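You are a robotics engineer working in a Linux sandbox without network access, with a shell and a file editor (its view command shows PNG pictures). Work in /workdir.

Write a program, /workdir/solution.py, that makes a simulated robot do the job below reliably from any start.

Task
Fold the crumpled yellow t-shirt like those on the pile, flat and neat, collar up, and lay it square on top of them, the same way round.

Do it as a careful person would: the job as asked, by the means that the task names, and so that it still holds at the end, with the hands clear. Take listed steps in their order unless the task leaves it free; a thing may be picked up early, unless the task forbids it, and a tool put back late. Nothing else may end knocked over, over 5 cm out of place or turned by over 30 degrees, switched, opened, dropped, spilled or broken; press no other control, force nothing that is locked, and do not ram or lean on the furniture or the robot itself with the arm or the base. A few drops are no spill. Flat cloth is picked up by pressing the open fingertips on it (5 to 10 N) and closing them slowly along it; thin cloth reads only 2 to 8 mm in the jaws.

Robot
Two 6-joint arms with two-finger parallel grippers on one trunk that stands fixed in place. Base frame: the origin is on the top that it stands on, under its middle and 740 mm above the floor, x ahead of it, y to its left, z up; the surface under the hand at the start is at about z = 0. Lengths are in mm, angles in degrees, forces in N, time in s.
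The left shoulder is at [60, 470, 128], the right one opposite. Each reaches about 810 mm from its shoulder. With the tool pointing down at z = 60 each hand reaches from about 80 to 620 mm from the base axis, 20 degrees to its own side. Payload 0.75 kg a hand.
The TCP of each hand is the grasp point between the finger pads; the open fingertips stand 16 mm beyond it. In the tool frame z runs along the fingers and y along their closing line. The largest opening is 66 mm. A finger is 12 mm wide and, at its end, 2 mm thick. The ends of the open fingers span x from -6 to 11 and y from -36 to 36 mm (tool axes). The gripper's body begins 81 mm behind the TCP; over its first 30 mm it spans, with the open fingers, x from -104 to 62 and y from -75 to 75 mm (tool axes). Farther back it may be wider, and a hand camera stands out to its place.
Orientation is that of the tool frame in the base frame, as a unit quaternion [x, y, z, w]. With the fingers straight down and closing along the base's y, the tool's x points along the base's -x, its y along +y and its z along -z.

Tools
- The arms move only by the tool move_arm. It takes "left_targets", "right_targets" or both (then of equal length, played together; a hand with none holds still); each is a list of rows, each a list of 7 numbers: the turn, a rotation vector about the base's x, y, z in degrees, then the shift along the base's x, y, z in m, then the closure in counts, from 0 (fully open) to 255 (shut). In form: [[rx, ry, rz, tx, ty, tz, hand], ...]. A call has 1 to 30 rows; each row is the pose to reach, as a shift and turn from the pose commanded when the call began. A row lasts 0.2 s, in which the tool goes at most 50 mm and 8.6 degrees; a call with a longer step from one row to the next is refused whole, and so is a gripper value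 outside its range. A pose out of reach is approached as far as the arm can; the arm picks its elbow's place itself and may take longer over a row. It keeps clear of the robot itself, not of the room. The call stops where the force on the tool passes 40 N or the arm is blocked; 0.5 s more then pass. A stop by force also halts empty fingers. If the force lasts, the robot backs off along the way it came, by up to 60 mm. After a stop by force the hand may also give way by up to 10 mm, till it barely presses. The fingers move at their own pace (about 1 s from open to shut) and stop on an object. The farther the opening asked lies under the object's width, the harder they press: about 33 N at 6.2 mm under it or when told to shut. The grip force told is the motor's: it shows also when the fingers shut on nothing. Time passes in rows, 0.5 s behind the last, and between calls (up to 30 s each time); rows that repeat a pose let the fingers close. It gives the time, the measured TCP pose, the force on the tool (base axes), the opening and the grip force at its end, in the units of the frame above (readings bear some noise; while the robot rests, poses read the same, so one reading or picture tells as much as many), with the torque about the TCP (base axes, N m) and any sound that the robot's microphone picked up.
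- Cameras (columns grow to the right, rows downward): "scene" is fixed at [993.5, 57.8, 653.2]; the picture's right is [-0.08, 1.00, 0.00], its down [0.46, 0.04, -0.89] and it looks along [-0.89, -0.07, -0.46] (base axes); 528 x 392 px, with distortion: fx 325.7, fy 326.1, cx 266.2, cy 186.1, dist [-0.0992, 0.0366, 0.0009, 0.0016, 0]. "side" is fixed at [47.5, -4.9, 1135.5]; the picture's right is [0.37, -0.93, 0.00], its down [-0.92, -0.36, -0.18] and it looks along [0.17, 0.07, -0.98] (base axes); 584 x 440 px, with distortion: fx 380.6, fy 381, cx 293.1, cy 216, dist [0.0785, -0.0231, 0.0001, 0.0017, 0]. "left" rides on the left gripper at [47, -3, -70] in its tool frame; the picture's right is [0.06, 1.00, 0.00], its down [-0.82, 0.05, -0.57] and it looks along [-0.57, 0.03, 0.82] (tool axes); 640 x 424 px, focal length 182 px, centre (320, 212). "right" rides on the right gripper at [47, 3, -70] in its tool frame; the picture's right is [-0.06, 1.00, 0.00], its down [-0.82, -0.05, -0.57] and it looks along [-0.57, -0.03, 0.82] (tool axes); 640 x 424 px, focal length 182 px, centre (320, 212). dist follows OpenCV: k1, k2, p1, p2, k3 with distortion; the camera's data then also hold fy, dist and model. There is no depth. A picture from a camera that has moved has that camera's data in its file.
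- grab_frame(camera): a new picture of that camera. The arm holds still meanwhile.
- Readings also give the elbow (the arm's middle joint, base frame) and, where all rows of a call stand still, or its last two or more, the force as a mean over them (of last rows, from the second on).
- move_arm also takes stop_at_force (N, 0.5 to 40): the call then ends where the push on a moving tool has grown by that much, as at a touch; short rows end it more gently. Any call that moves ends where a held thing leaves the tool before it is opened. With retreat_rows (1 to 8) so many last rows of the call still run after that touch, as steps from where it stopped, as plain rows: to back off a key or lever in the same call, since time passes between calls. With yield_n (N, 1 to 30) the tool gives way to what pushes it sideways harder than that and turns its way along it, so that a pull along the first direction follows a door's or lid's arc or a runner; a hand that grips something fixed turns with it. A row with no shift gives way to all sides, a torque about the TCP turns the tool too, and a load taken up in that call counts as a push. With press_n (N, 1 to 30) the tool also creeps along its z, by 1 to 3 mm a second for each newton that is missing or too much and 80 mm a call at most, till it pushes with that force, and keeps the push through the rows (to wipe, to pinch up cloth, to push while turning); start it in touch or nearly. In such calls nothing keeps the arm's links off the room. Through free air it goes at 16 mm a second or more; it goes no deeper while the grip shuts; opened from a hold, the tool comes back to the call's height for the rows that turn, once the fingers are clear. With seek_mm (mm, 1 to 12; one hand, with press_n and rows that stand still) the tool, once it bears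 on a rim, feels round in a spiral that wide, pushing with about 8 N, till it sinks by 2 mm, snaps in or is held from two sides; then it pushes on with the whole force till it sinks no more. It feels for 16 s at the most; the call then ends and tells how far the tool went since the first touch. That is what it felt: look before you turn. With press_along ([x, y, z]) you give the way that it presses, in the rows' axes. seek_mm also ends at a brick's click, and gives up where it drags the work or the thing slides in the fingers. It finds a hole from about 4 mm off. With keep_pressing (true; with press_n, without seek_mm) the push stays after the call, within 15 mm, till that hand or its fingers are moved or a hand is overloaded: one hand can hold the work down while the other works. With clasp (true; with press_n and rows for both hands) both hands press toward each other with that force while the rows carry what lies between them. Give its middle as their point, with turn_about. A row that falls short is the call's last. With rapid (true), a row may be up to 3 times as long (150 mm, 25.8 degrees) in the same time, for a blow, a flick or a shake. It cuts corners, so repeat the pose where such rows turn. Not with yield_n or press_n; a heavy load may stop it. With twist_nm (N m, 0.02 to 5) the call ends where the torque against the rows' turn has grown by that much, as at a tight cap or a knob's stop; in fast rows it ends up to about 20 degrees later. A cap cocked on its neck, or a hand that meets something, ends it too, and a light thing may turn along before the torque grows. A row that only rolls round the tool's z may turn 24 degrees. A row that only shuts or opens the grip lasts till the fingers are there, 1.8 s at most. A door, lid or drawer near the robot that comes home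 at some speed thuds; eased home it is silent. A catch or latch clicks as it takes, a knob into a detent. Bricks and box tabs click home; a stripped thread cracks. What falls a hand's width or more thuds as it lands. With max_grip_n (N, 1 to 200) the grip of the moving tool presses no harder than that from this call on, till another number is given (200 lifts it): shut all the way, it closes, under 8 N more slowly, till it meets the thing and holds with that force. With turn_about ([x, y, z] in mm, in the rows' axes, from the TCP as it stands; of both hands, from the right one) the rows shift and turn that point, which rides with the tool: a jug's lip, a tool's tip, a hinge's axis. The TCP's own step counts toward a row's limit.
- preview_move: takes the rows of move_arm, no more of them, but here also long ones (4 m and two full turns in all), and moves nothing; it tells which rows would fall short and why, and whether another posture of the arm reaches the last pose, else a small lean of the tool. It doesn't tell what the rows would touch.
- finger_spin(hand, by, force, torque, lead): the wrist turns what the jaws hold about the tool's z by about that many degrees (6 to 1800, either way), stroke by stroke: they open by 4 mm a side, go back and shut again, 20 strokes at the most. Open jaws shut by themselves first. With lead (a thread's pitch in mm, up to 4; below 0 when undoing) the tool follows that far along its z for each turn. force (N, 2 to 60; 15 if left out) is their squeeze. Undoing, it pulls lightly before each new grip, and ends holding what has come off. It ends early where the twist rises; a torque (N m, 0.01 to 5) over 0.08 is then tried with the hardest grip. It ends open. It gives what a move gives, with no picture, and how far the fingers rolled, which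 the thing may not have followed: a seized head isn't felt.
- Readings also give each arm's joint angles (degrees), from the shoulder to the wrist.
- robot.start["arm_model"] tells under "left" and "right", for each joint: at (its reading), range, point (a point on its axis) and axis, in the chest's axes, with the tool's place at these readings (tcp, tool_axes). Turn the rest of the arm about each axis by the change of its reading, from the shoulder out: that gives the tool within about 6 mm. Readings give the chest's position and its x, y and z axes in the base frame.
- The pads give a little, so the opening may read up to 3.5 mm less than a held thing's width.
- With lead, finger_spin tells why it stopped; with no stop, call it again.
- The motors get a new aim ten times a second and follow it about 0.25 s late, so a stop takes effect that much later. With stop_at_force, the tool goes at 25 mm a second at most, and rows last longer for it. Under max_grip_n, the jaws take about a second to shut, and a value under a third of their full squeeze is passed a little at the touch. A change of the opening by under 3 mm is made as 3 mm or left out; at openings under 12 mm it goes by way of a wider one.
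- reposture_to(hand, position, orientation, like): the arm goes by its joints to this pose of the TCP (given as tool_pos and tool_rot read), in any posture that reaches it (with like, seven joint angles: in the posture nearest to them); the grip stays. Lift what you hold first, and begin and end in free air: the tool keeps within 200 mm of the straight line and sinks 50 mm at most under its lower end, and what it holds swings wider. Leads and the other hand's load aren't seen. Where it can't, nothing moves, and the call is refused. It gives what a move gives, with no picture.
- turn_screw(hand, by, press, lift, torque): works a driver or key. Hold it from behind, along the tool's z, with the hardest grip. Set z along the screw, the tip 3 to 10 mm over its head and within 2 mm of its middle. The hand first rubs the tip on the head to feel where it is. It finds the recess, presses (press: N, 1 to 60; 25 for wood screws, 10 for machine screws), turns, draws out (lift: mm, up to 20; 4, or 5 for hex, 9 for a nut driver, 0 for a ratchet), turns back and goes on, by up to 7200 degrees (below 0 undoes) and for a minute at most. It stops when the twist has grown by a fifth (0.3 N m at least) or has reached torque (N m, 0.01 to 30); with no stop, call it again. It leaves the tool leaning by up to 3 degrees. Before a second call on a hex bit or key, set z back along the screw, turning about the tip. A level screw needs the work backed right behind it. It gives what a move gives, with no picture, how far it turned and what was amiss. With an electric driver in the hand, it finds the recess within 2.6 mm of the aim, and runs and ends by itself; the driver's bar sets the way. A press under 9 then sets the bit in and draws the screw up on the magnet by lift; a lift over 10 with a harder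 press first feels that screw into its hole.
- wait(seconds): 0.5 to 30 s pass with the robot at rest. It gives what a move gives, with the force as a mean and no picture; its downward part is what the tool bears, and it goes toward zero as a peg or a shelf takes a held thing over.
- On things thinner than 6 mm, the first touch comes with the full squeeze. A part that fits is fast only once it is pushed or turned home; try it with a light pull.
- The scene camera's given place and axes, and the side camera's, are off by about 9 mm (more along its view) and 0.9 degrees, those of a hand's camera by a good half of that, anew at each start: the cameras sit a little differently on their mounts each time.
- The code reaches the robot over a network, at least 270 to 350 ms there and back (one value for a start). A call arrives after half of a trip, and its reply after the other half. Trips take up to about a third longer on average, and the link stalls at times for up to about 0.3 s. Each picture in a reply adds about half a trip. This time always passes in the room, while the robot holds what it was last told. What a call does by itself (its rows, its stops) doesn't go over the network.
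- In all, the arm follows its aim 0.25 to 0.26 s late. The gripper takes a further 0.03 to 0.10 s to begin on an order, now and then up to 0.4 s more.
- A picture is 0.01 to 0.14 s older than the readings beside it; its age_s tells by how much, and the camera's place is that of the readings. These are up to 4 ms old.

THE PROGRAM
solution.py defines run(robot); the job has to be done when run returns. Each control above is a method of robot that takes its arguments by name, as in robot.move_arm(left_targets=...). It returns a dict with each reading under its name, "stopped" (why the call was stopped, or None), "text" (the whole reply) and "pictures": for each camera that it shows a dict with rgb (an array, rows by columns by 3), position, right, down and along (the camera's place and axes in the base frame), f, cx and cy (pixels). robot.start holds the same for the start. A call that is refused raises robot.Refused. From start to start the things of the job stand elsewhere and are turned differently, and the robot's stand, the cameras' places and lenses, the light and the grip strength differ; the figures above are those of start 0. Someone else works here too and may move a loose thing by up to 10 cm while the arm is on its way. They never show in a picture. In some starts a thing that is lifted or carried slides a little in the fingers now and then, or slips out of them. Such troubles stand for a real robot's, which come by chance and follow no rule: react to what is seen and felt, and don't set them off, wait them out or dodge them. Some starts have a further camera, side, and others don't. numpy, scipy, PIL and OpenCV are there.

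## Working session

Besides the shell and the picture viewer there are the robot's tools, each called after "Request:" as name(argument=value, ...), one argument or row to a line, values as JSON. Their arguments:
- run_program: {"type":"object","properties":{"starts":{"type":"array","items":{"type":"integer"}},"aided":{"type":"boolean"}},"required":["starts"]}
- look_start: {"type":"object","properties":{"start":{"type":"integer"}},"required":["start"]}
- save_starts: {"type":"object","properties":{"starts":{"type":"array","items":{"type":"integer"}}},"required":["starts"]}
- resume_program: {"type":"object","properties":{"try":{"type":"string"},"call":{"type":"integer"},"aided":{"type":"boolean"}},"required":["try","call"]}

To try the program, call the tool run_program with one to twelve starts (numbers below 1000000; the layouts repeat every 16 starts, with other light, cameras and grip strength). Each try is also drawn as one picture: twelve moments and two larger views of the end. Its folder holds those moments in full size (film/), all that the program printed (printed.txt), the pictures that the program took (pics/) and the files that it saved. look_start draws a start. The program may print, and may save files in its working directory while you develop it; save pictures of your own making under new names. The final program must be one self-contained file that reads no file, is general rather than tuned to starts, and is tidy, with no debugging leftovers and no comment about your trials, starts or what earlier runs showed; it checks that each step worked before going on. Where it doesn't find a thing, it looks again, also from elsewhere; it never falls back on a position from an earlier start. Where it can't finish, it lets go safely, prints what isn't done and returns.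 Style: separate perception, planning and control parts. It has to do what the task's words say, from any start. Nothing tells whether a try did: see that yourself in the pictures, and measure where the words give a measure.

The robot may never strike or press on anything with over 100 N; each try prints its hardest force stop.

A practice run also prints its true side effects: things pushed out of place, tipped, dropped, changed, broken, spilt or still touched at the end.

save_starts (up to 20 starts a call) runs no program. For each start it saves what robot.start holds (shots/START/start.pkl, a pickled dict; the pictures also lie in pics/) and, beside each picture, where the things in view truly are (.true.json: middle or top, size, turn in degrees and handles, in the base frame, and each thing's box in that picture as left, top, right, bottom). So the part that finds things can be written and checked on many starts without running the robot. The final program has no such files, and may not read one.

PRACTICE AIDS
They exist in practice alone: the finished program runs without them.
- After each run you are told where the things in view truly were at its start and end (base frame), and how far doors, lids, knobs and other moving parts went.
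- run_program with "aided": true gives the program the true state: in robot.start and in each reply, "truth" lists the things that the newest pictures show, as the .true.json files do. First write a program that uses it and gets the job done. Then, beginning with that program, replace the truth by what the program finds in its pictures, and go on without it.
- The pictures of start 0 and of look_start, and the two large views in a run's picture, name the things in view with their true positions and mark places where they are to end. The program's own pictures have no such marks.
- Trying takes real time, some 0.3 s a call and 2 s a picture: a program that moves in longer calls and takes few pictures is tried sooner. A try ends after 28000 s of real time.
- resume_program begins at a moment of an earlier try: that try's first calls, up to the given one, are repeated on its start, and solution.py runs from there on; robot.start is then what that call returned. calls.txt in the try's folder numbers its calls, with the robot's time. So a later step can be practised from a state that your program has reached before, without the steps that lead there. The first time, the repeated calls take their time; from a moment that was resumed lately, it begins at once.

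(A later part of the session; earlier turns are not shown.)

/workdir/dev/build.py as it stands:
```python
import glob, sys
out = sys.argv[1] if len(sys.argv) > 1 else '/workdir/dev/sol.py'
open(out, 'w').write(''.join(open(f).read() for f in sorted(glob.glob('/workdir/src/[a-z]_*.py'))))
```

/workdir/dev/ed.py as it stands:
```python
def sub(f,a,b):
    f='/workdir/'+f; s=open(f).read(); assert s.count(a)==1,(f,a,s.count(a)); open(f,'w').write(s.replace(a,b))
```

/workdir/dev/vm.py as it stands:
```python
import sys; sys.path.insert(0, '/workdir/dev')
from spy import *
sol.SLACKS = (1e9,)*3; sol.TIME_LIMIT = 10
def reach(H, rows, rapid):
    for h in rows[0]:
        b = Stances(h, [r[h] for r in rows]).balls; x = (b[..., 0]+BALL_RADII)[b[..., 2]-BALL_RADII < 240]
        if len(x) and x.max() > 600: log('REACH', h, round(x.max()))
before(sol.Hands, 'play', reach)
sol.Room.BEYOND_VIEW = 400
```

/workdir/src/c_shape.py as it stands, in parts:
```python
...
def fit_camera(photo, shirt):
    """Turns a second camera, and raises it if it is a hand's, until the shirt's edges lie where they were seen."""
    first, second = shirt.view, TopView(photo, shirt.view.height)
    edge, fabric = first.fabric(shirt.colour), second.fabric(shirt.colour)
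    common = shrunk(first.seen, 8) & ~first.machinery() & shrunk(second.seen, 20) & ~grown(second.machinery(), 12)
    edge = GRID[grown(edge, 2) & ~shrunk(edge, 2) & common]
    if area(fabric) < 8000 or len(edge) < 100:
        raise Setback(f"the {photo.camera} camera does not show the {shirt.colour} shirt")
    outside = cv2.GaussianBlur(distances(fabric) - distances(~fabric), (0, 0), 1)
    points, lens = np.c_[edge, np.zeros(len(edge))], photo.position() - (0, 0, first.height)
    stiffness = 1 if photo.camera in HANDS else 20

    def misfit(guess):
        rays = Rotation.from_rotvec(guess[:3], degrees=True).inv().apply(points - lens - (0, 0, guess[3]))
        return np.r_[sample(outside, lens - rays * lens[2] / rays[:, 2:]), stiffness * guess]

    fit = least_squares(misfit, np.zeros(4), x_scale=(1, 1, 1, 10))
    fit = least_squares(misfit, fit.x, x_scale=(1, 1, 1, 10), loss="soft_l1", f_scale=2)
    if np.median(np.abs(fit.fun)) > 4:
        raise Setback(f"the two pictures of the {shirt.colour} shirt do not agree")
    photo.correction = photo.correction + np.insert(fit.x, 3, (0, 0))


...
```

```bash
cd /workdir; sed -n 1,66p src/g_job.py; sed -n 116,250p src/g_job.py
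```

```text
# ======================================================================================
# Control: the job
# ======================================================================================

# Up to which share of what is allowed a flaw is accepted as the seconds pass, and which share the task itself allows.
SLACK_TIMES, SLACKS, TASK_SLACK = (800, 1250, 1400), (1.0, 1.25, 5.0), 1.3
TIME_LIMIT, MOST_ATTEMPTS = 1700, 30


class Job:
    def __init__(self, robot):
        self.eyes, self.hands = Eyes(robot), Hands(robot)
        self.tips, self.pile, self.face_down = {}, None, False
        self.trims, self.allowance = (0, 0), ALLOWANCE

    def carry_out(self):
        """Folds and stacks the shirt, anew if it comes out badly; returns what is amiss in the end."""
        self.hands.park()
        self.hands.room = Room(self.eyes.shirt().view)
        self.tips = {hand: open_fingertips(self.eyes.photo(hand).data["rgb"]) for hand in HANDS}
        for _ in range(MOST_ATTEMPTS):
            try:
                return [flaw for flaw, share in self.fold_and_stack().items() if share > TASK_SLACK]
            except Setback as setback:
                trouble = str(setback)
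                print(f"Setback: {trouble}")
                self.hands.put_down()
            if self.hands.reply["t"] > TIME_LIMIT:
                break
        return ["the shirt is not folded and stacked", trouble]

    def check(self, flaws):
        worst = max(flaws, key=flaws.get)
        if flaws[worst] > np.interp(self.hands.reply["t"], SLACK_TIMES, SLACKS):
            raise Setback(worst)
        return flaws

    def fold_and_stack(self):
        if not self.pile:
            self.find_pile(self.hands.feel_height(RIGHT, self.eyes.shirt("red", 50.0).points.mean(axis=0)))
        shirt, frame = self.spread()
        for side, trim in zip(FOLD_SIDES, self.trims):
            shirt = self.tuck(shirt, frame, side, trim)
        frame = shirt.squared(frame, 40, 370)
        self.trims = better_trims(self.trims, shirt, frame, self.pile)
        self.check(strip_flaws(shirt, frame, self.pile))
        self.find_pile(self.pile.top)
        bed = self.stack(shirt, frame)
        packet = self.packet("yellow", self.pile.top + PACKET_THICKNESS)
        flaws = packet_flaws(packet, self.pile)
        self.allowance = better_allowance(self.allowance, bed, packet, self.pile)
        return self.check(flaws)

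    def close_look(self, hand, place, shirt):
        """The top view that a hand's camera gives of a place on a shirt."""
        self.hands.move({hand: lookout_path(hand, place)}, pace=1.5)
        closeup = self.eyes.photo(hand)
        self.hands.park([hand])
        fit_camera(closeup, shirt)
        return TopView(closeup, shirt.view.height)

    def find_pile(self, top):
        self.pile = self.packet("red", top)
        self.hands.pinch_room = self.hands.room.with_pile(self.pile)

    def packet(self, colour, top):
                    raise
            hem = None if self.face_down else shirt.hem() or shirt.near_hem(drape.frame)

    def open_out(self, shirt):
        """Opens the shirt between the hands, changing corners until its hem shows; returns the hem's corners."""
        self.take_both_ends(shirt)
        for changes_left in (3, 2, 1, 0):
            self.drape(OPENING_DRAPE, min(self.hands.span() + 5, 480))
            shirt = self.shirt_in_hand(HANDS)
            hem = shirt.hem() or shirt.rolled_hem(OPENING_DRAPE.frame)
            if hem:
                self.hands.release()
                return hem
            changes = corners_to_change_to(shirt, {hand: self.hands.place(hand)[:2] for hand in HANDS})
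            changes = [change for change in changes if self.hands.reaches(*change, CORNER_PINCH)]
            if not changes or not changes_left:
                raise Setback("the shirt's hem does not show")
            hand, corner = changes[0]
            self.hands.release([hand])
            self.hands.pinch({hand: corner}, CORNER_PINCH)

    def take_both_ends(self, shirt):
        """The left hand hangs the shirt and lays it in a line; the right one takes the end that hung lowest."""
        hands, corners = self.hands, corners_to_hang_by(shirt, self.face_down)
        for _ in range(3):
            if not self.take_corner(LEFT, corners, HEAP_PINCH):
                if self.take_corner(RIGHT, corners, HEAP_PINCH):
                    hands.carry(fetching_paths({RIGHT: hands.place(RIGHT)}))
                raise Setback("the shirt lay out of the left hand's reach")
            rise, fall = hanging_paths(hands.place(LEFT))
            hands.carry({LEFT: rise}, pace=1.6)
            hands.carry({LEFT: fall}, pace=1.2)
            shirt, hold = self.shirt_in_hand([LEFT]), hands.place(LEFT)[:2]
            if self.take_corner(RIGHT, corners_to_open_by(shirt, hold), CORNER_PINCH):
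                return
            corners = sorted(shirt.corners(), key=lambda corner: -length(corner.place - hold))
            hands.release([LEFT])
        raise Setback("the shirt does not hang out to its length")

    def take_corner(self, hand, corners, pinch):
        """Pinches the first of the corners that the hand reaches; False if there is none."""
        for corner in corners:
            if self.hands.reaches(hand, corner, pinch):
                self.hands.pinch({hand: corner}, pinch)
                return True
        return False

    def drape(self, drape, span, yaws=None):
        rise, fall = draping_paths(drape, self.hands.wanted, span, yaws)
        self.hands.carry(rise, pace=1.4)
        self.hands.carry(fall)

    def drape_by_hem(self, hem, drape):
        spots = hem_spots(hem)
        self.hands.pinch(spots, HEM_PINCH)
        turn = wrap(drape.frame.axis + 90 - heading(spots[LEFT].place - spots[RIGHT].place))
        self.drape(drape, self.hands.span() - 10, {hand: self.hands.wanted[hand][YAW] + turn for hand in HANDS})
        self.hands.release()
        self.hands.park()

    def tuck(self, shirt, frame, side, trim):
        """Tucks one side of the shirt under it; returns the shirt as it lies then."""
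        spots, ends, inward = fold_line(shirt, frame, side, self.pile, trim)
        self.hands.pinch(spots, FOLD_PINCH)
        for paths in tucking_paths(ends, inward, self.hands.wanted):
            self.hands.carry(paths)
        self.hands.release(opening=26)
        self.hands.park()
        return self.laid_shirt(frame, 7.0)

    def shifts_to_crease(self):
        """How far along the strip each hand is from the crease, going by the print's band; None if that is not seen."""
        edges = {hand: band_edge(self.eyes.photo(hand).data["rgb"], self.tips[hand], SIDE[hand]) for hand in HANDS}
        return None if None in edges.values() else {hand: edge - BAND_TO_CREASE for hand, edge in edges.items()}

    def touch_strip(self, shirt, frame):
        """Rests the open hands on the strip; returns the table's height under each, and its place less its drift."""
        hands, (across, along) = self.hands, frame.basis
        states = hands.pinch_states(crease_spots(shirt, frame, self.pile), CREASE_PINCH)
        hands.approach({hand: np.r_[state[:2] + (FIRST_TOUCH + 20) * along, state[2:]]
                        for hand, state in states.items()}, floor=20.0)
        hands.move({hand: [Goal((*state[:2] + FIRST_TOUCH * along, 22), state[YAW], state[LEAN]),
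                           Goal((None, None, -4), rows=3), Goal()] for hand, state in states.items()}, rigid=True)
        floors = {hand: hands.place(hand)[2] + hands.lag(hand)[2] - STRIP_THICKNESS for hand in HANDS}
        return floors, {hand: hands.place(hand)[:2] - 0.5 * (hands.lag(hand)[:2] @ across) * across for hand in HANDS}

    def take_crease(self, shirt, frame):
        """Pinches the strip where it is to be doubled, each hand with the flap that lies under it."""
        hands, (across, along) = self.hands, frame.basis
        floors, aims = self.touch_strip(shirt, frame)
        shifts = self.shifts_to_crease() or dict.fromkeys(HANDS, -FIRST_TOUCH)
        for _ in range(3):
            aims = {hand: aim + shifts[hand] * along for hand, aim in aims.items()}
            hands.move({hand: pressing_path(aims[hand], floors[hand], SIDE[hand] * across) for hand in HANDS},
                       rigid=True)
            shifts = self.shifts_to_crease()
            if not shifts or min(shifts.values()) > -11:
                break
        hands.move({hand: [Goal(opening=0), Goal((None, None, floors[hand] + LIFT))] for hand in HANDS}, rigid=True)
        self.check(catch_flaws({hand: hands.width(hand) for hand in HANDS}))

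    def bed_to_change_to(self, bed):
        """Where the strip that the hands hold on the pile should be laid instead; None if nothing shows against it."""
        try:
            return better_bed(bed, self.eyes.shirt(height=self.pile.top + PACKET_THICKNESS / 2), self.pile)
        except Setback:
            return None

    def stack(self, shirt, frame):
        """Lays the strip doubled on the pile, again while it does not come down square; returns its last bed."""
        hands, bed = self.hands, first_bed(self.pile, self.allowance)
        self.take_crease(shirt, frame)
        paths = partial(carrying_paths, top=self.pile.top, grip=dict(hands.wanted), axis=frame.axis)
        hands.carry({hand: [Goal(hands.place(hand) + (0, 0, 225)), *paths(HANGING, bed)[hand]] for hand in HANDS})
        for tries_left in (2, 1, 0):
            for route in LANDING:
                hands.carry(paths(route, bed), trimmed=True)
            better = tries_left and self.bed_to_change_to(bed)
            if not better:
                break
            hands.carry(paths(PEELING, bed))
            bed = better
        hands.move({hand: [Goal(opening=30), *paths(BRUSHING, bed)[hand]] for hand in HANDS}, trimmed=True)
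        hands.park()
        return bed


def run(robot):
    job = Job(robot)
    try:
        faults = job.carry_out()
    except Exception as error:
        job.hands.put_down()
        faults = ["the shirt is not folded and stacked", str(error)]
    print("Not done: " + "; ".join(faults) if faults else "The shirt lies folded on the pile.")
```

```bash
cd /workdir; cat src/a_head.py; cat src/b_see.py
```

```text
"""Folds the crumpled yellow t-shirt and lays it on the pile of folded ones.

The shirt is hung from a corner, opened out between the two hands and draped flat by its hem. Its
sides are tucked under, and the strip is lifted at its middle and laid, doubled, on the pile.
Every stage is checked in a picture, and a shirt that comes out badly is spread and folded anew.

Lengths are in mm and angles in degrees, in the robot's base frame.
"""

from collections import namedtuple
from contextlib import suppress
from functools import partial
from itertools import permutations, zip_longest

import cv2
import numpy as np
from scipy import ndimage
from scipy.optimize import least_squares
from scipy.spatial.distance import cdist
from scipy.spatial.transform import Rotation

LEFT, RIGHT = "left", "right"
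HANDS = (LEFT, RIGHT)
SIDE = {LEFT: 1, RIGHT: -1}


class Setback(Exception):
    """A step did not go as planned."""


def unit(degrees):
    return np.array([np.cos(np.radians(degrees)), np.sin(np.radians(degrees))])


def heading(vector):
    return float(np.degrees(np.arctan2(vector[1], vector[0])))


def wrap(degrees, period=360):
    return (degrees + period / 2) % period - period / 2


def length(vectors):
    return np.linalg.norm(vectors, axis=-1)


class Frame:
    """A place on the table: v runs along the heading axis, u to the left of it."""

    def __init__(self, origin, axis):
        self.origin, self.axis = np.asarray(origin, float), axis
        self.basis = np.array([unit(axis + 90), unit(axis)])

    def at(self, u, v):
        return self.origin + np.stack(np.broadcast_arrays(u, v), axis=-1) @ self.basis

    def local(self, points):
        return (points - self.origin) @ self.basis.T

    def side(self, hand):
        """Sign of u on a hand's side."""
        return np.sign(self.basis[0, 1]) * SIDE[hand]


# ======================================================================================
# Perception: the table as seen from above
# ======================================================================================

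CELL = 2.0
GRID_ORIGIN, GRID_SHAPE = np.array([-100.0, -620.0]), (380, 650)
GRID = GRID_ORIGIN + CELL * np.stack(np.indices(GRID_SHAPE), axis=-1)
BASE_PLATES, PLATE_RADIUS = np.array([[60.0, 470], [60.0, -470]]), 103.0


def disc(radius):
    cells = int(round(radius / CELL))
    return (np.hypot(*np.ogrid[-cells:cells + 1, -cells:cells + 1]) <= cells + 0.3).astype(np.uint8)


def grown(mask, radius):
    return cv2.dilate(mask.astype(np.uint8), disc(radius)) > 0


def shrunk(mask, radius):
    return cv2.erode(mask.astype(np.uint8), disc(radius)) > 0


def area(mask):
    return mask.sum() * CELL ** 2


def distances(mask):
    """How far each cell is from a mask."""
    return CELL * ndimage.distance_transform_edt(~mask)


def largest(mask):
    labels, _ = ndimage.label(mask)
    return labels == 1 + np.argmax(np.bincount(labels.ravel(), minlength=2)[1:])


def filled(points):
    """Mask of the cells inside the convex hull of some points."""
    mask = np.zeros(GRID_SHAPE, np.uint8)
    if len(points):
        cells = np.round((np.asarray(points) - GRID_ORIGIN) / CELL).astype(np.int32)
        cv2.fillConvexPoly(mask, cv2.convexHull(cells[:, ::-1].copy()), 1)
    return mask > 0


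def sample(image, points):
    """Values of a top view at points of the table."""
    cells = (np.asarray(points)[..., :2] - GRID_ORIGIN) / CELL
    return ndimage.map_coordinates(image, np.moveaxis(cells, -1, 0), output=float, order=1, mode="nearest")


def outline(mask):
    """Evenly spaced points round a mask."""
    contours, _ = cv2.findContours(mask.astype(np.uint8), cv2.RETR_EXTERNAL, cv2.CHAIN_APPROX_NONE)
    points = GRID_ORIGIN + CELL * max(contours, key=len)[:, 0, ::-1]
    points = ndimage.gaussian_filter1d(points, 1.0, axis=0, mode="wrap")
    closed = np.r_[points, points[:1]]
    along = np.r_[0, np.cumsum(length(np.diff(closed, axis=0)))]
    return np.transpose([np.interp(np.arange(0, along[-1], CELL), along, column) for column in closed.T])


class Photo:
    """A picture, with a correction (turn, shift) of its camera's stated mounting."""

    def __init__(self, picture, camera="side"):
        self.data, self.camera = picture, camera
        self.correction = np.zeros(6)

    def position(self):
        return np.asarray(self.data["position"]) + self.correction[3:]

    def project(self, points, correction):
        data = self.data
        axes = Rotation.from_rotvec(correction[:3], degrees=True).apply([data["right"], data["down"], data["along"]])
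        seen = (points - np.asarray(data["position"]) - correction[3:]) @ axes.T
        x, y = np.moveaxis(seen[..., :2] / np.maximum(seen[..., 2:], 1.0), -1, 0)
        k1, k2, p1, p2, k3 = data.get("dist", np.zeros(5))
        r2 = np.minimum(x * x + y * y, 1.5)
        gain = 1 + r2 * (k1 + r2 * (k2 + r2 * k3))
        x, y = x * gain + 2 * p1 * x * y + p2 * (r2 + 2 * x * x), y * gain + p1 * (r2 + 2 * y * y) + 2 * p2 * x * y
        return np.stack([data["cx"] + data["f"] * x, data["cy"] + data.get("fy", data["f"]) * y], axis=-1)

    def laid_out(self, height):
        """The picture laid out on a level plane; black where the camera does not look."""
        pixels = self.project(np.dstack([GRID, np.full(GRID_SHAPE, height)]), self.correction).astype(np.float32)
        return cv2.remap(self.data["rgb"], pixels[..., 0], pixels[..., 1], cv2.INTER_LINEAR).astype(np.float32)

    def calibrate(self):
        """Corrects a fixed camera's mounting until the arms' octagonal base plates appear where they are."""
        marks = np.array([[*centre + (50, -50 * np.sign(centre[1])), 4.0] for centre in BASE_PLATES])
        for reach, step in ((40, 2.0), (5, 0.5)):
            brightness = self.laid_out(4.0).mean(axis=2)
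            shifts = [plate_shift(brightness, centre, reach, step) for centre in BASE_PLATES]
            found = [index for index, shift in enumerate(shifts) if shift is not None]
            if not found:
                return
            pixels = self.project(np.array([marks[index] + (*shifts[index], 0) for index in found]), self.correction)
            self.correction = least_squares(
                lambda trial: np.r_[3 * (self.project(marks[found], trial) - pixels).ravel(),
                                    trial / (0.55, 0.55, 0.55, 5, 5, 9)], self.correction).x


def plate_shift(brightness, centre, reach, step):
    """How far from its place a dark base plate appears, or None if too little of it shows."""
    sides = np.array([unit(-np.sign(centre[1]) * angle) for angle in (0, 45, 90, 135)])
    normals = np.repeat(sides, 12, axis=0)
    offsets = np.tile(np.linspace(-33, 33, 12), len(sides))[:, None]
    edge = centre + PLATE_RADIUS * normals + offsets * (normals[:, ::-1] * (1, -1))
    span = np.arange(-reach, reach + step, step)
    shifts = np.stack(np.meshgrid(span, span), axis=-1).reshape(-1, 1, 2)
    outer, inner = (sample(brightness, edge + shifts + gap * normals) for gap in (2.5, -2.5))
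    contrast = np.clip((outer - inner) / (outer + inner + 1), -0.1, 0.6) * (inner > 12)
    best = np.argmax(contrast.sum(axis=1))
    clear_sides = (contrast[best].reshape(len(sides), -1) > 0.1).sum(axis=1) >= 4
    return shifts[best, 0] if clear_sides.sum() >= 2 else None


class TopView:
    """Colours of a photo laid out at a height, measured against the table's so that the light does not matter."""

    TABLE_MIDDLE = filled([(180, -140), (610, -140), (610, 520), (180, 520)])

    def __init__(self, photo, height):
        self.camera, self.height, self.rgb = photo.camera, height, photo.laid_out(height)
        self.seen = shrunk(self.rgb.sum(axis=2) > 0, 4)
        logs = np.log(cv2.GaussianBlur(self.rgb, (0, 0), 0.7) + 4)
        features = np.dstack([logs[..., 0] - logs[..., 1], logs[..., 2] - logs[..., 1], logs[..., 1]])
        table = features[self.seen & self.TABLE_MIDDLE]
        if not len(table):
            raise Setback("the table is not in view")
        table = table[(table[:, 1] > np.percentile(table[:, 1], 75) - 0.3)
                      & (table[:, 2] > np.percentile(table[:, 2], 75) - 0.6)]
        red, blue, self.light = np.moveaxis(features - np.median(table, axis=0), -1, 0)
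        seed = self.seen & (blue < -0.5) & (red < -0.26 * blue) & (red > -0.15)
        self.yellow = self.seen & grown(shrunk(seed, 2), 6) & (blue < -0.33) & (red < 0.06 - 0.3 * blue)
        self.wood = self.seen & (np.abs(red) < 0.08) & (np.abs(blue) < 0.13)
        self.red = self.seen & (red > 0.3) & (red > -0.7 * blue)
        self.blue = self.seen & (red < -0.22) & (blue > 0.05) & (self.light > -0.5)
        self.green = self.seen & (red < -0.08) & (blue < 0.02) & (self.light < -0.25)
        self.dark = self.seen & (self.light < -0.4) & (blue > 0.0) & (red < 0.1) & ~self.blue

    def shows(self, mask):
        """Whether the side camera, which looks from overhead, has all of a mask in view."""
        return self.camera == "side" and self.seen[mask].all()

    def machinery(self):
        """Where an arm or a camera's housing stands in the way."""
        return grown(shrunk(ndimage.binary_fill_holes(shrunk(self.dark, 2)), 10), 18)

    def fill_in(self, other):
        """Takes from another view what this one does not show."""
        unseen = other.seen & ~self.seen
        for layer in ("seen", "light", "yellow", "wood", "red", "blue", "green", "dark"):
            getattr(self, layer)[unseen] = getattr(other, layer)[unseen]

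    def fabric(self, colour):
        """The plain fabric of the largest shirt of a colour, on both sides of its print."""
        plain = getattr(self, colour)
        core = shrunk(plain, 2)
        return plain & largest(grown(core | shrunk(self.blue, 2) & grown(core, 12), 12))

    def garment(self, colour):
        """That shirt with its print."""
        fabric = self.fabric(colour)
        cool = shrunk(self.blue | self.green, 2) & filled(GRID[fabric])
        printed = grown(cool | shrunk(self.red, 2) & grown(cool, 50), 10) & shrunk(filled(GRID[fabric]), 2)
        return largest(ndimage.binary_fill_holes(shrunk(grown(fabric | printed, 2), 2)))


def wall_foot(view, table):
    """The x at which the table's brightness falls to that of the wall's shaded foot; infinite if it is out of view."""
    x = GRID[..., 0]
    zone = shrunk(view.seen, 8) & table.any(axis=0) & (x > x[table].max() - 50)
    falls = ndimage.convolve1d(view.light, [-1, 0, 0, 0, 1], axis=0, mode="nearest")
    falls = [np.median(row[within]) if within.sum() > 100 else 0 for row, within in zip(falls, zone)]
    return x[np.argmax(falls), 0] if max(falls) > 0.19 else np.inf


class Room:
    """What the hands must keep off: the wall behind the table and the things that stand on the table."""

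    WALL_HEIGHT, THING_HEIGHT = 240.0, 100.0

    def __init__(self, view=None):
        self.obstacles = []
        if view is None:
            return
        x = GRID[..., 0]
        table = filled(GRID[largest(shrunk(view.wood & (view.light > -0.7), 6))])
        wall = x > wall_foot(view, table)
        things = table & ~view.wood & ~view.dark & ~grown(view.garment("yellow"), 14) & ~grown(view.garment("red"), 30)
        things = grown(shrunk(things & (x > PLATE_RADIUS + BASE_PLATES[0, 0]), 16), 16)
        self.obstacles = [(distances(mask), height)
                          for mask, height in ((wall, self.WALL_HEIGHT), (things, self.THING_HEIGHT)) if mask.any()]

    def with_pile(self, pile):
        """The room with the pile as a further obstacle, but for its soft top."""
        room = Room()
        room.obstacles = [*self.obstacles, (distances(pile.shirt.mask), pile.top - 10)]
        return room

    def distance(self, points):
        """How far points are from the nearest obstacle."""
        nearest = np.full(points.shape[:-1], np.inf)
        for aside, height in self.obstacles:
            nearest = np.minimum(nearest, np.hypot(sample(aside, points), np.maximum(points[..., 2] - height, 0)))
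        return nearest
```

```bash
cd /workdir; python3 - <<'E'
import sys; sys.path.insert(0,'dev')
from ed import sub
sub('src/c_shape.py','''    if np.median(np.abs(fit.fun)) > 4:
''','''    if np.median(np.abs(fit.fun)) > (4 if first.camera == "side" else 9):
''')
E
python3 dev/build.py solution.py; python3 dev/build.py; awk 'length>120' solution.py | wc -l; python3 -m pyflakes solution.py 2>&1 | head; grep -n "print(" solution.py; grep -n "open(\|truth\|import os\|pickle" solution.py; timeout 200 python3 dev/mock.py 10 dev/vm.py | grep -v MOCK | tail -15
```

```text
0
python3.13: No module named pyflakes
371:    def shows_print(self):
1172:                print(f"Setback: {trouble}")
1255:            self.face_down = not shirt.shows_print()
1396:    print("Not done: " + "; ".join(faults) if faults else "The shirt lies folded on the pile.")
Not done: the shirt is not smooth
mock 10 sim 217 real 137
```

Request:
run_program(
  starts=[400,401,402,403,404,405,406,407,408,409,410,411],
)

```text
start 400: the program ran to its end; ended at 286 s after 122 calls; force stops 0; side effects: none; picture: runs/036_start400/film.png
truly, at the start (base frame, mm): yellow t-shirt middle [162.0, 74.0, 22.0], its own corners (two of the hem, then the upper outer ends) [[109.0, 58.0, 3.0], [167.0, 79.0, 2.0], [186.0, 8.0, 1.0], [135.0, 194.0, 2.0]], the middle of its top edge [213.0, 102.0, 2.0], 22% lying open; flat washing basket middle [485.0, -390.0, 38.0], turned 0.0 degrees; folded red t-shirt middle [135.0, -251.0, 52.0], turned -90.0 degrees; folded white t-shirt middle [143.0, -245.0, 31.0], turned -89.0 degrees; orange middle [575.0, -170.0, 35.0], turned -90.0 degrees; folded teal t-shirt middle [135.0, -253.0, 10.0], turned -91.0 degrees
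truly, at the end (base frame, mm): yellow t-shirt middle [115.0, -247.0, 76.0], its own corners (two of the hem, then the upper outer ends) [[208.0, -211.0, 69.0], [225.0, -267.0, 68.0], [162.0, -198.0, 77.0], [161.0, -288.0, 78.0]], the middle of its top edge [225.0, -234.0, 65.0], 26% lying open; flat washing basket middle [485.0, -390.0, 38.0], turned 0.0 degrees; folded red t-shirt middle [135.0, -251.0, 52.0], turned -90.0 degrees; folded white t-shirt middle [143.0, -245.0, 31.0], turned -89.0 degrees; folded teal t-shirt middle [135.0, -254.0, 10.0], turned -91.0 degrees
Setback: the strip's sides are not straight
The shirt lies folded on the pile.

start 401: the program ran to its end; ended at 1601 s after 602 calls; force stops 1, the hardest at 40 N; side effects: none; picture: runs/036_start401/film.png
truly, at the start (base frame, mm): yellow t-shirt middle [198.0, 61.0, 22.0], its own corners (two of the hem, then the upper outer ends) [[147.0, 39.0, 3.0], [203.0, 66.0, 2.0], [229.0, -2.0, 1.0], [158.0, 177.0, 2.0]], the middle of its top edge [245.0, 94.0, 2.0], 22% lying open; flat washing basket middle [485.0, -390.0, 38.0], turned 0.0 degrees; folded red t-shirt middle [135.0, -251.0, 52.0], turned -90.0 degrees; folded white t-shirt middle [143.0, -245.0, 31.0], turned -89.0 degrees; orange middle [575.0, -170.0, 35.0], turned -90.0 degrees; folded teal t-shirt middle [135.0, -253.0, 10.0], turned -91.0 degrees; mug middle [565.0, 590.0, 48.0], turned 110.0 degrees
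truly, at the end (base frame, mm): yellow t-shirt middle [128.0, -248.0, 76.0], its own corners (two of the hem, then the upper outer ends) [[215.0, -202.0, 68.0], [217.0, -300.0, 71.0], [185.0, -253.0, 76.0], [195.0, -259.0, 83.0]], the middle of its top edge [244.0, -227.0, 64.0], 30% lying open; flat washing basket middle [485.0, -390.0, 38.0], turned 0.0 degrees; mug middle [565.0, 590.0, 48.0], turned 110.0 degrees; folded red t-shirt middle [135.0, -251.0, 52.0], turned -90.0 degrees; folded white t-shirt middle [143.0, -245.0, 31.0], turned -89.0 degrees; folded teal t-shirt middle [135.0, -253.0, 10.0], turned -91.0 degrees
Setback: the strip is not as wide as it should be
Setback: the shirt's hem does not show
Setback: stopped in row 5 (left hand): the held thing left the tool; the commanded pose is now the measured one
Setback: stopped in row 4 (left hand): the force on the tool passed its limit at 40 N (the readings are from after the stop); the commanded pose is now the measured one
Setback: the strip is not as wide as it should be
Setback: the collar is not in the strip's middle
Setback: the left hand did not catch the strip with its flap
Setback: the shirt's hem does not show
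Setback: the shirt's hem does not show
Setback: the right hand did not catch the strip with its flap
Setback: the left hand did not catch the strip with its flap
Setback: the shirt is not smooth
The shirt lies folded on the pile.

start 402: the program ran to its end; ended at 303 s after 132 calls; force stops 0; side effects: none; picture: runs/036_start402/film.png
truly, at the start (base frame, mm): yellow t-shirt middle [161.0, 77.0, 22.0], its own corners (two of the hem, then the upper outer ends) [[105.0, 74.0, 3.0], [167.0, 81.0, 2.0], [168.0, 7.0, 1.0], [162.0, 200.0, 2.0]], the middle of its top edge [216.0, 93.0, 2.0], 22% lying open; flat washing basket middle [485.0, -390.0, 38.0], turned 0.0 degrees; folded red t-shirt middle [135.0, -251.0, 52.0], turned -90.0 degrees; folded white t-shirt middle [143.0, -245.0, 31.0], turned -89.0 degrees; orange middle [575.0, -170.0, 35.0], turned -90.0 degrees; mug middle [565.0, 590.0, 48.0], turned 110.0 degrees; folded teal t-shirt middle [135.0, -253.0, 10.0], turned -91.0 degrees
truly, at the end (base frame, mm): yellow t-shirt middle [128.0, -243.0, 78.0], its own corners (two of the hem, then the upper outer ends) [[221.0, -204.0, 64.0], [234.0, -263.0, 71.0], [171.0, -197.0, 79.0], [188.0, -266.0, 79.0]], the middle of its top edge [240.0, -246.0, 64.0], 27% lying open; flat washing basket middle [485.0, -390.0, 38.0], turned 0.0 degrees; mug middle [565.0, 590.0, 48.0], turned 110.0 degrees; folded red t-shirt middle [135.0, -251.0, 52.0], turned -90.0 degrees; folded white t-shirt middle [143.0, -245.0, 31.0], turned -89.0 degrees; folded teal t-shirt middle [135.0, -253.0, 10.0], turned -91.0 degrees
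Setback: the left hand did not catch the strip with its flap
The shirt lies folded on the pile.

start 403: the program ran to its end; ended at 163 s after 76 calls; force stops 0; side effects: none; picture: runs/036_start403/film.png
truly, at the start (base frame, mm): yellow t-shirt middle [145.0, 144.0, 22.0], its own corners (two of the hem, then the upper outer ends) [[89.0, 143.0, 3.0], [151.0, 148.0, 2.0], [150.0, 74.0, 1.0], [150.0, 267.0, 2.0]], the middle of its top edge [201.0, 158.0, 2.0], 22% lying open; flat washing basket middle [485.0, -390.0, 38.0], turned 0.0 degrees; folded red t-shirt middle [135.0, -251.0, 52.0], turned -90.0 degrees; folded white t-shirt middle [143.0, -245.0, 31.0], turned -89.0 degrees; orange middle [575.0, -170.0, 35.0], turned -90.0 degrees; folded teal t-shirt middle [135.0, -253.0, 10.0], turned -91.0 degrees
truly, at the end (base frame, mm): yellow t-shirt middle [132.0, -253.0, 77.0], its own corners (two of the hem, then the upper outer ends) [[211.0, -222.0, 77.0], [236.0, -293.0, 67.0], [168.0, -183.0, 85.0], [187.0, -302.0, 79.0]], the middle of its top edge [244.0, -257.0, 64.0], 26% lying open; flat washing basket middle [485.0, -390.0, 38.0], turned 0.0 degrees; mug middle [565.0, 590.0, 48.0], turned 110.0 degrees; folded red t-shirt middle [135.0, -251.0, 52.0], turned -90.0 degrees; folded white t-shirt middle [143.0, -245.0, 31.0], turned -89.0 degrees; folded teal t-shirt middle [135.0, -253.0, 10.0], turned -91.0 degrees
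The shirt lies folded on the pile.

start 404: the program ran to its end; ended at 335 s after 149 calls; force stops 0; side effects: none; picture: runs/036_start404/film.png
truly, at the start (base frame, mm): yellow t-shirt middle [217.0, 75.0, 22.0], its own corners (two of the hem, then the upper outer ends) [[162.0, 74.0, 3.0], [224.0, 79.0, 2.0], [223.0, 5.0, 1.0], [224.0, 198.0, 2.0]], the middle of its top edge [274.0, 89.0, 2.0], 22% lying open; flat washing basket middle [485.0, -390.0, 38.0], turned 0.0 degrees; folded red t-shirt middle [135.0, -251.0, 52.0], turned -90.0 degrees; folded white t-shirt middle [143.0, -245.0, 31.0], turned -89.0 degrees; orange middle [575.0, -170.0, 35.0], turned -90.0 degrees; folded teal t-shirt middle [135.0, -253.0, 10.0], turned -91.0 degrees; mug middle [565.0, 590.0, 48.0], turned 110.0 degrees
truly, at the end (base frame, mm): yellow t-shirt middle [127.0, -249.0, 76.0], its own corners (two of the hem, then the upper outer ends) [[221.0, -202.0, 70.0], [219.0, -269.0, 71.0], [189.0, -229.0, 68.0], [173.0, -292.0, 83.0]], the middle of its top edge [246.0, -252.0, 64.0], 27% lying open; flat washing basket middle [485.0, -390.0, 38.0], turned 0.0 degrees; mug middle [565.0, 590.0, 48.0], turned 110.0 degrees; folded red t-shirt middle [135.0, -251.0, 52.0], turned -90.0 degrees; folded white t-shirt middle [143.0, -245.0, 31.0], turned -89.0 degrees; folded teal t-shirt middle [135.0, -253.0, 10.0], turned -91.0 degrees
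Setback: the shirt is not the pile's size
The shirt lies folded on the pile.

start 405: the program ran to its end; ended at 370 s after 164 calls; force stops 0; side effects: none; picture: runs/036_start405/film.png
truly, at the start (base frame, mm): yellow t-shirt middle [184.0, 84.0, 22.0], its own corners (two of the hem, then the upper outer ends) [[137.0, 54.0, 3.0], [187.0, 90.0, 2.0], [225.0, 27.0, 1.0], [125.0, 192.0, 2.0]], the middle of its top edge [225.0, 125.0, 2.0], 22% lying open; flat washing basket middle [485.0, -390.0, 38.0], turned 0.0 degrees; folded red t-shirt middle [135.0, -251.0, 52.0], turned -90.0 degrees; folded white t-shirt middle [143.0, -245.0, 31.0], turned -89.0 degrees; orange middle [575.0, -170.0, 35.0], turned -90.0 degrees; mug middle [565.0, 590.0, 48.0], turned 110.0 degrees; folded teal t-shirt middle [135.0, -253.0, 10.0], turned -91.0 degrees
truly, at the end (base frame, mm): yellow t-shirt middle [124.0, -248.0, 77.0], its own corners (two of the hem, then the upper outer ends) [[215.0, -220.0, 73.0], [224.0, -302.0, 65.0], [175.0, -213.0, 76.0], [180.0, -276.0, 85.0]], the middle of its top edge [244.0, -232.0, 64.0], 28% lying open; flat washing basket middle [485.0, -390.0, 38.0], turned 0.0 degrees; mug middle [565.0, 590.0, 48.0], turned 110.0 degrees; folded red t-shirt middle [135.0, -251.0, 52.0], turned -90.0 degrees; folded white t-shirt middle [143.0, -245.0, 31.0], turned -89.0 degrees; folded teal t-shirt middle [135.0, -254.0, 10.0], turned -91.0 degrees
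Setback: the shirt is not smooth
The shirt lies folded on the pile.

start 406: the program ran to its end; ended at 460 s after 185 calls; force stops 0; side effects: none; picture: runs/036_start406/film.png
truly, at the start (base frame, mm): yellow t-shirt middle [166.0, 82.0, 22.0], its own corners (two of the hem, then the upper outer ends) [[111.0, 82.0, 3.0], [172.0, 86.0, 2.0], [171.0, 12.0, 1.0], [174.0, 205.0, 2.0]], the middle of its top edge [223.0, 95.0, 2.0], 22% lying open; flat washing basket middle [485.0, -390.0, 38.0], turned 0.0 degrees; folded red t-shirt middle [135.0, -251.0, 52.0], turned -90.0 degrees; mug middle [565.0, 590.0, 48.0], turned 110.0 degrees; folded white t-shirt middle [143.0, -245.0, 31.0], turned -89.0 degrees; orange middle [575.0, -170.0, 35.0], turned -90.0 degrees; folded teal t-shirt middle [135.0, -253.0, 10.0], turned -91.0 degrees
truly, at the end (base frame, mm): yellow t-shirt middle [124.0, -247.0, 75.0], its own corners (two of the hem, then the upper outer ends) [[217.0, -226.0, 71.0], [217.0, -246.0, 77.0], [166.0, -193.0, 73.0], [166.0, -300.0, 78.0]], the middle of its top edge [232.0, -246.0, 65.0], 25% lying open; flat washing basket middle [485.0, -390.0, 38.0], turned 0.0 degrees; mug middle [565.0, 590.0, 48.0], turned 110.0 degrees; folded red t-shirt middle [135.0, -251.0, 52.0], turned -90.0 degrees; folded white t-shirt middle [143.0, -245.0, 31.0], turned -89.0 degrees; folded teal t-shirt middle [135.0, -253.0, 10.0], turned -91.0 degrees
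Setback: the collar is not in the strip's middle
Setback: the strip is not as wide as it should be
The shirt lies folded on the pile.

start 407: the program ran to its end; ended at 513 s after 226 calls; force stops 0; side effects: none; picture: runs/036_start407/film.png
truly, at the start (base frame, mm): yellow t-shirt middle [106.0, 149.0, 22.0], its own corners (two of the hem, then the upper outer ends) [[52.0, 139.0, 3.0], [112.0, 153.0, 2.0], [123.0, 81.0, 1.0], [92.0, 271.0, 2.0]], the middle of its top edge [159.0, 171.0, 2.0], 22% lying open; flat washing basket middle [485.0, -390.0, 38.0], turned 0.0 degrees; folded red t-shirt middle [135.0, -251.0, 52.0], turned -90.0 degrees; folded white t-shirt middle [143.0, -245.0, 31.0], turned -89.0 degrees; orange middle [575.0, -170.0, 35.0], turned -90.0 degrees; folded teal t-shirt middle [135.0, -253.0, 10.0], turned -91.0 degrees; mug middle [565.0, 590.0, 48.0], turned 110.0 degrees
truly, at the end (base frame, mm): yellow t-shirt middle [366.0, 85.0, 6.0], its own corners (two of the hem, then the upper outer ends) [[221.0, 292.0, 2.0], [483.0, 307.0, 10.0], [402.0, -30.0, 10.0], [179.0, -2.0, 1.0]], the middle of its top edge [402.0, -105.0, 2.0], 80% lying open; flat washing basket middle [485.0, -390.0, 38.0], turned 0.0 degrees; mug middle [565.0, 590.0, 48.0], turned 110.0 degrees; folded red t-shirt middle [135.0, -251.0, 52.0], turned -90.0 degrees; folded white t-shirt middle [143.0, -245.0, 31.0], turned -89.0 degrees; folded teal t-shirt middle [135.0, -253.0, 10.0], turned -91.0 degrees
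Setback: a part of the shirt sticks out
Setback: the shirt's hem does not show
Setback: a part of the shirt sticks out
Setback: the right hand cannot reach [224. 281.  10.]
Setback: the right hand cannot reach [224. 281.  10.]
Setback: the right hand cannot reach [224. 281.  10.]
Setback: the right hand cannot reach [224. 281.  10.]
Setback: the right hand cannot reach [224. 281.  10.]
Setback: the right hand cannot reach [224. 281.  10.]
Setback: the right hand cannot reach [224. 281.  10.]
Setback: the right hand cannot reach [224. 281.  10.]
Setback: the right hand cannot reach [224. 281.  10.]
Setback: the right hand cannot reach [224. 281.  10.]
Setback: the right hand cannot reach [224. 281.  10.]
Setback: the right hand cannot reach [224. 280.  10.]
Setback: the right hand cannot reach [224. 282.  10.]
Setback: the right hand cannot reach [224. 281.  10.]
Setback: the right hand cannot reach [224. 281.  10.]
Setback: the right hand cannot reach [224. 281.  10.]
Setback: the right hand cannot reach [224. 280.  10.]
Setback: the right hand cannot reach [224. 281.  10.]
Setback: the right hand cannot reach [224. 281.  10.]
Setback: the right hand cannot reach [224. 281.  10.]
Setback: the right hand cannot reach [224. 281.  10.]
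Setback: the right hand cannot reach [224. 281.  10.]
Setback: the right hand cannot reach [224. 281.  10.]
Setback: the right hand cannot reach [224. 281.  10.]
Setback: the right hand cannot reach [224. 281.  10.]
Setback: the right hand cannot reach [224. 281.  10.]
Setback: the right hand cannot reach [224. 281.  10.]
Not done: the shirt is not folded and stacked; the right hand cannot reach [224. 281.  10.]

start 408: the program ran to its end; ended at 1334 s after 531 calls; force stops 1, the hardest at 40 N; side effects: none; picture: runs/036_start408/film.png
truly, at the start (base frame, mm): yellow t-shirt middle [178.0, 84.0, 22.0], its own corners (two of the hem, then the upper outer ends) [[140.0, 44.0, 3.0], [180.0, 91.0, 2.0], [232.0, 39.0, 1.0], [95.0, 175.0, 2.0]], the middle of its top edge [208.0, 134.0, 2.0], 22% lying open; flat washing basket middle [485.0, -390.0, 38.0], turned 0.0 degrees; folded red t-shirt middle [135.0, -251.0, 52.0], turned -90.0 degrees; mug middle [565.0, 590.0, 48.0], turned 110.0 degrees; folded white t-shirt middle [143.0, -245.0, 31.0], turned -89.0 degrees; orange middle [575.0, -170.0, 35.0], turned -90.0 degrees; folded teal t-shirt middle [135.0, -253.0, 10.0], turned -91.0 degrees
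truly, at the end (base frame, mm): yellow t-shirt middle [130.0, -255.0, 78.0], its own corners (two of the hem, then the upper outer ends) [[244.0, -192.0, 64.0], [193.0, -293.0, 74.0], [182.0, -204.0, 74.0], [239.0, -207.0, 73.0]], the middle of its top edge [236.0, -298.0, 64.0], 28% lying open; flat washing basket middle [485.0, -390.0, 38.0], turned 0.0 degrees; mug middle [565.0, 590.0, 48.0], turned 110.0 degrees; folded red t-shirt middle [135.0, -251.0, 52.0], turned -90.0 degrees; folded white t-shirt middle [143.0, -245.0, 31.0], turned -89.0 degrees; folded teal t-shirt middle [135.0, -253.0, 10.0], turned -91.0 degrees
Setback: stopped in row 2 (left hand): the force on the tool passed its limit at 40 N (the readings are from after the stop); the commanded pose is now the measured one
Setback: the left hand did not catch the strip with its flap
Setback: the left hand did not catch the strip with its flap
Setback: the left hand did not catch the strip with its flap
Setback: the left hand did not catch the strip with its flap
Setback: the left hand did not catch the strip with its flap
Setback: the left hand did not catch the strip with its flap
Not done: the shirt is not square; the collar is not in the middle

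start 409: the program ran to its end; ended at 163 s after 77 calls; force stops 0; side effects: none; picture: runs/036_start409/film.png
truly, at the start (base frame, mm): yellow t-shirt middle [158.0, 151.0, 22.0], its own corners (two of the hem, then the upper outer ends) [[105.0, 134.0, 3.0], [163.0, 156.0, 2.0], [182.0, 85.0, 1.0], [130.0, 270.0, 2.0]], the middle of its top edge [208.0, 179.0, 2.0], 22% lying open; flat washing basket middle [485.0, -390.0, 38.0], turned 0.0 degrees; folded red t-shirt middle [135.0, -251.0, 52.0], turned -90.0 degrees; folded white t-shirt middle [143.0, -245.0, 31.0], turned -89.0 degrees; orange middle [575.0, -170.0, 35.0], turned -90.0 degrees; folded teal t-shirt middle [135.0, -253.0, 10.0], turned -91.0 degrees; mug middle [565.0, 590.0, 48.0], turned 110.0 degrees
truly, at the end (base frame, mm): yellow t-shirt middle [119.0, -248.0, 76.0], its own corners (two of the hem, then the upper outer ends) [[224.0, -199.0, 69.0], [217.0, -311.0, 67.0], [167.0, -226.0, 74.0], [193.0, -273.0, 74.0]], the middle of its top edge [231.0, -260.0, 64.0], 28% lying open; flat washing basket middle [485.0, -390.0, 38.0], turned 0.0 degrees; mug middle [565.0, 590.0, 48.0], turned 110.0 degrees; folded red t-shirt middle [135.0, -251.0, 52.0], turned -90.0 degrees; folded white t-shirt middle [143.0, -245.0, 31.0], turned -89.0 degrees; folded teal t-shirt middle [135.0, -254.0, 10.0], turned -91.0 degrees
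The shirt lies folded on the pile.

start 410: the program ran to its end; ended at 1526 s after 582 calls; force stops 1, the hardest at 40 N; side effects: none; picture: runs/036_start410/film.png
truly, at the start (base frame, mm): yellow t-shirt middle [180.0, 98.0, 22.0], its own corners (two of the hem, then the upper outer ends) [[125.0, 89.0, 3.0], [185.0, 102.0, 2.0], [195.0, 29.0, 1.0], [169.0, 220.0, 2.0]], the middle of its top edge [234.0, 119.0, 2.0], 22% lying open; flat washing basket middle [485.0, -390.0, 38.0], turned 0.0 degrees; folded red t-shirt middle [135.0, -251.0, 52.0], turned -90.0 degrees; folded white t-shirt middle [143.0, -245.0, 31.0], turned -89.0 degrees; orange middle [575.0, -170.0, 35.0], turned -90.0 degrees; folded teal t-shirt middle [135.0, -253.0, 10.0], turned -91.0 degrees; mug middle [565.0, 590.0, 48.0], turned 110.0 degrees
truly, at the end (base frame, mm): yellow t-shirt middle [135.0, -253.0, 75.0], its own corners (two of the hem, then the upper outer ends) [[236.0, -204.0, 67.0], [216.0, -255.0, 67.0], [190.0, -201.0, 75.0], [201.0, -285.0, 78.0]], the middle of its top edge [248.0, -270.0, 63.0], 28% lying open; flat washing basket middle [485.0, -390.0, 38.0], turned 0.0 degrees; mug middle [565.0, 590.0, 48.0], turned 110.0 degrees; folded red t-shirt middle [135.0, -251.0, 52.0], turned -90.0 degrees; folded white t-shirt middle [143.0, -245.0, 31.0], turned -89.0 degrees; folded teal t-shirt middle [135.0, -254.0, 10.0], turned -91.0 degrees
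Setback: the strip is not as wide as it should be
Setback: the shirt's hem does not show
Setback: the shirt is not the pile's size
Setback: the shirt's hem does not show
Setback: the collar does not show at the shirt's far end
Setback: stopped in row 3 (left hand): the force on the tool passed its limit at 40 N (the readings are from after the stop); the commanded pose is now the measured one
Setback: the right hand cannot reach [552.  24. 465.]
Setback: the strip's sides are not straight
Setback: the strip's sides are not straight
The shirt lies folded on the pile.

start 411: the program ran to its end; ended at 173 s after 82 calls; force stops 0; side effects: none; picture: runs/036_start411/film.png
truly, at the start (base frame, mm): yellow t-shirt middle [204.0, 130.0, 22.0], its own corners (two of the hem, then the upper outer ends) [[151.0, 112.0, 3.0], [208.0, 135.0, 2.0], [229.0, 64.0, 1.0], [173.0, 249.0, 2.0]], the middle of its top edge [253.0, 159.0, 2.0], 22% lying open; flat washing basket middle [485.0, -390.0, 38.0], turned 0.0 degrees; mug middle [565.0, 590.0, 48.0], turned 110.0 degrees; folded red t-shirt middle [135.0, -251.0, 52.0], turned -90.0 degrees; folded white t-shirt middle [143.0, -245.0, 31.0], turned -89.0 degrees; orange middle [575.0, -170.0, 35.0], turned -90.0 degrees; folded teal t-shirt middle [135.0, -253.0, 10.0], turned -91.0 degrees
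truly, at the end (base frame, mm): yellow t-shirt middle [123.0, -244.0, 75.0], its own corners (two of the hem, then the upper outer ends) [[220.0, -233.0, 73.0], [205.0, -281.0, 68.0], [183.0, -185.0, 77.0], [190.0, -269.0, 79.0]], the middle of its top edge [236.0, -235.0, 67.0], 27% lying open; flat washing basket middle [485.0, -390.0, 38.0], turned 0.0 degrees; mug middle [565.0, 590.0, 48.0], turned 110.0 degrees; folded red t-shirt middle [135.0, -251.0, 52.0], turned -90.0 degrees; folded white t-shirt middle [143.0, -245.0, 31.0], turned -89.0 degrees; folded teal t-shirt middle [135.0, -253.0, 10.0], turned -91.0 degrees
The shirt lies folded on the pile.
```

```bash
cd /workdir; cp solution.py dev/old/solution36.py; rm -f view/*.png; timeout 120 python3 dev/ends.py view/b.png 036
```

```text
start400 [179. 218.] [190. 221.] [  5. -10.] turn 6 fill 0.89 neck 2 0.35 0.64 0.67 0.80 0.62 0.29 0.27 0.12
start401 [180. 217.] [205. 235.] [2. 2.] turn 3 fill 0.89 neck 16 0.92 0.98 0.00 0.40 0.72 -4.93 0.28 0.94
start402 [179. 218.] [189. 228.] [ 6. -0.] turn 5 fill 0.89 neck -14 0.05 0.93 0.42 0.71 0.61 -0.77 0.29 0.82
start403 [179. 217.] [176. 226.] [-2.  8.] turn -1 fill 0.91 neck -4 0.65 0.64 0.63 0.13 0.43 0.02 0.35 0.24
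start404 [179. 218.] [184. 232.] [-1.  4.] turn 1 fill 0.93 neck -2 0.26 0.49 0.49 0.13 0.23 0.22 0.28 0.12
start405 [179. 218.] [196. 232.] [3. 2.] turn 3 fill 0.87 neck 8 0.40 0.77 0.35 0.41 0.91 -0.13 0.40 0.47
start406 [179. 217.] [175. 223.] [ 4. -5.] turn 1 fill 0.92 neck 0 0.68 0.78 0.00 0.14 0.27 0.42 0.32 0.00
start407 the print does not show on top of the pile
start408 [178. 217.] [204. 240.] [-4.  0.] turn 1 fill 0.82 neck -42 0.92 0.85 0.82 0.12 1.64 0.30 1.18 2.47
start409 [179. 217.] [196. 228.] [ 3. -9.] turn -0 fill 0.90 neck -12 0.44 0.65 0.26 0.02 0.54 0.46 0.48 0.71
start410 [179. 217.] [192. 231.] [-4.  5.] turn -4 fill 0.89 neck -8 0.28 0.72 0.50 0.48 0.68 -0.25 0.47 0.47
start411 [178. 218.] [195. 230.] [ 7. -4.] turn 3 fill 0.89 neck 2 0.44 0.92 0.17 0.42 0.74 -0.10 0.46 0.12
```

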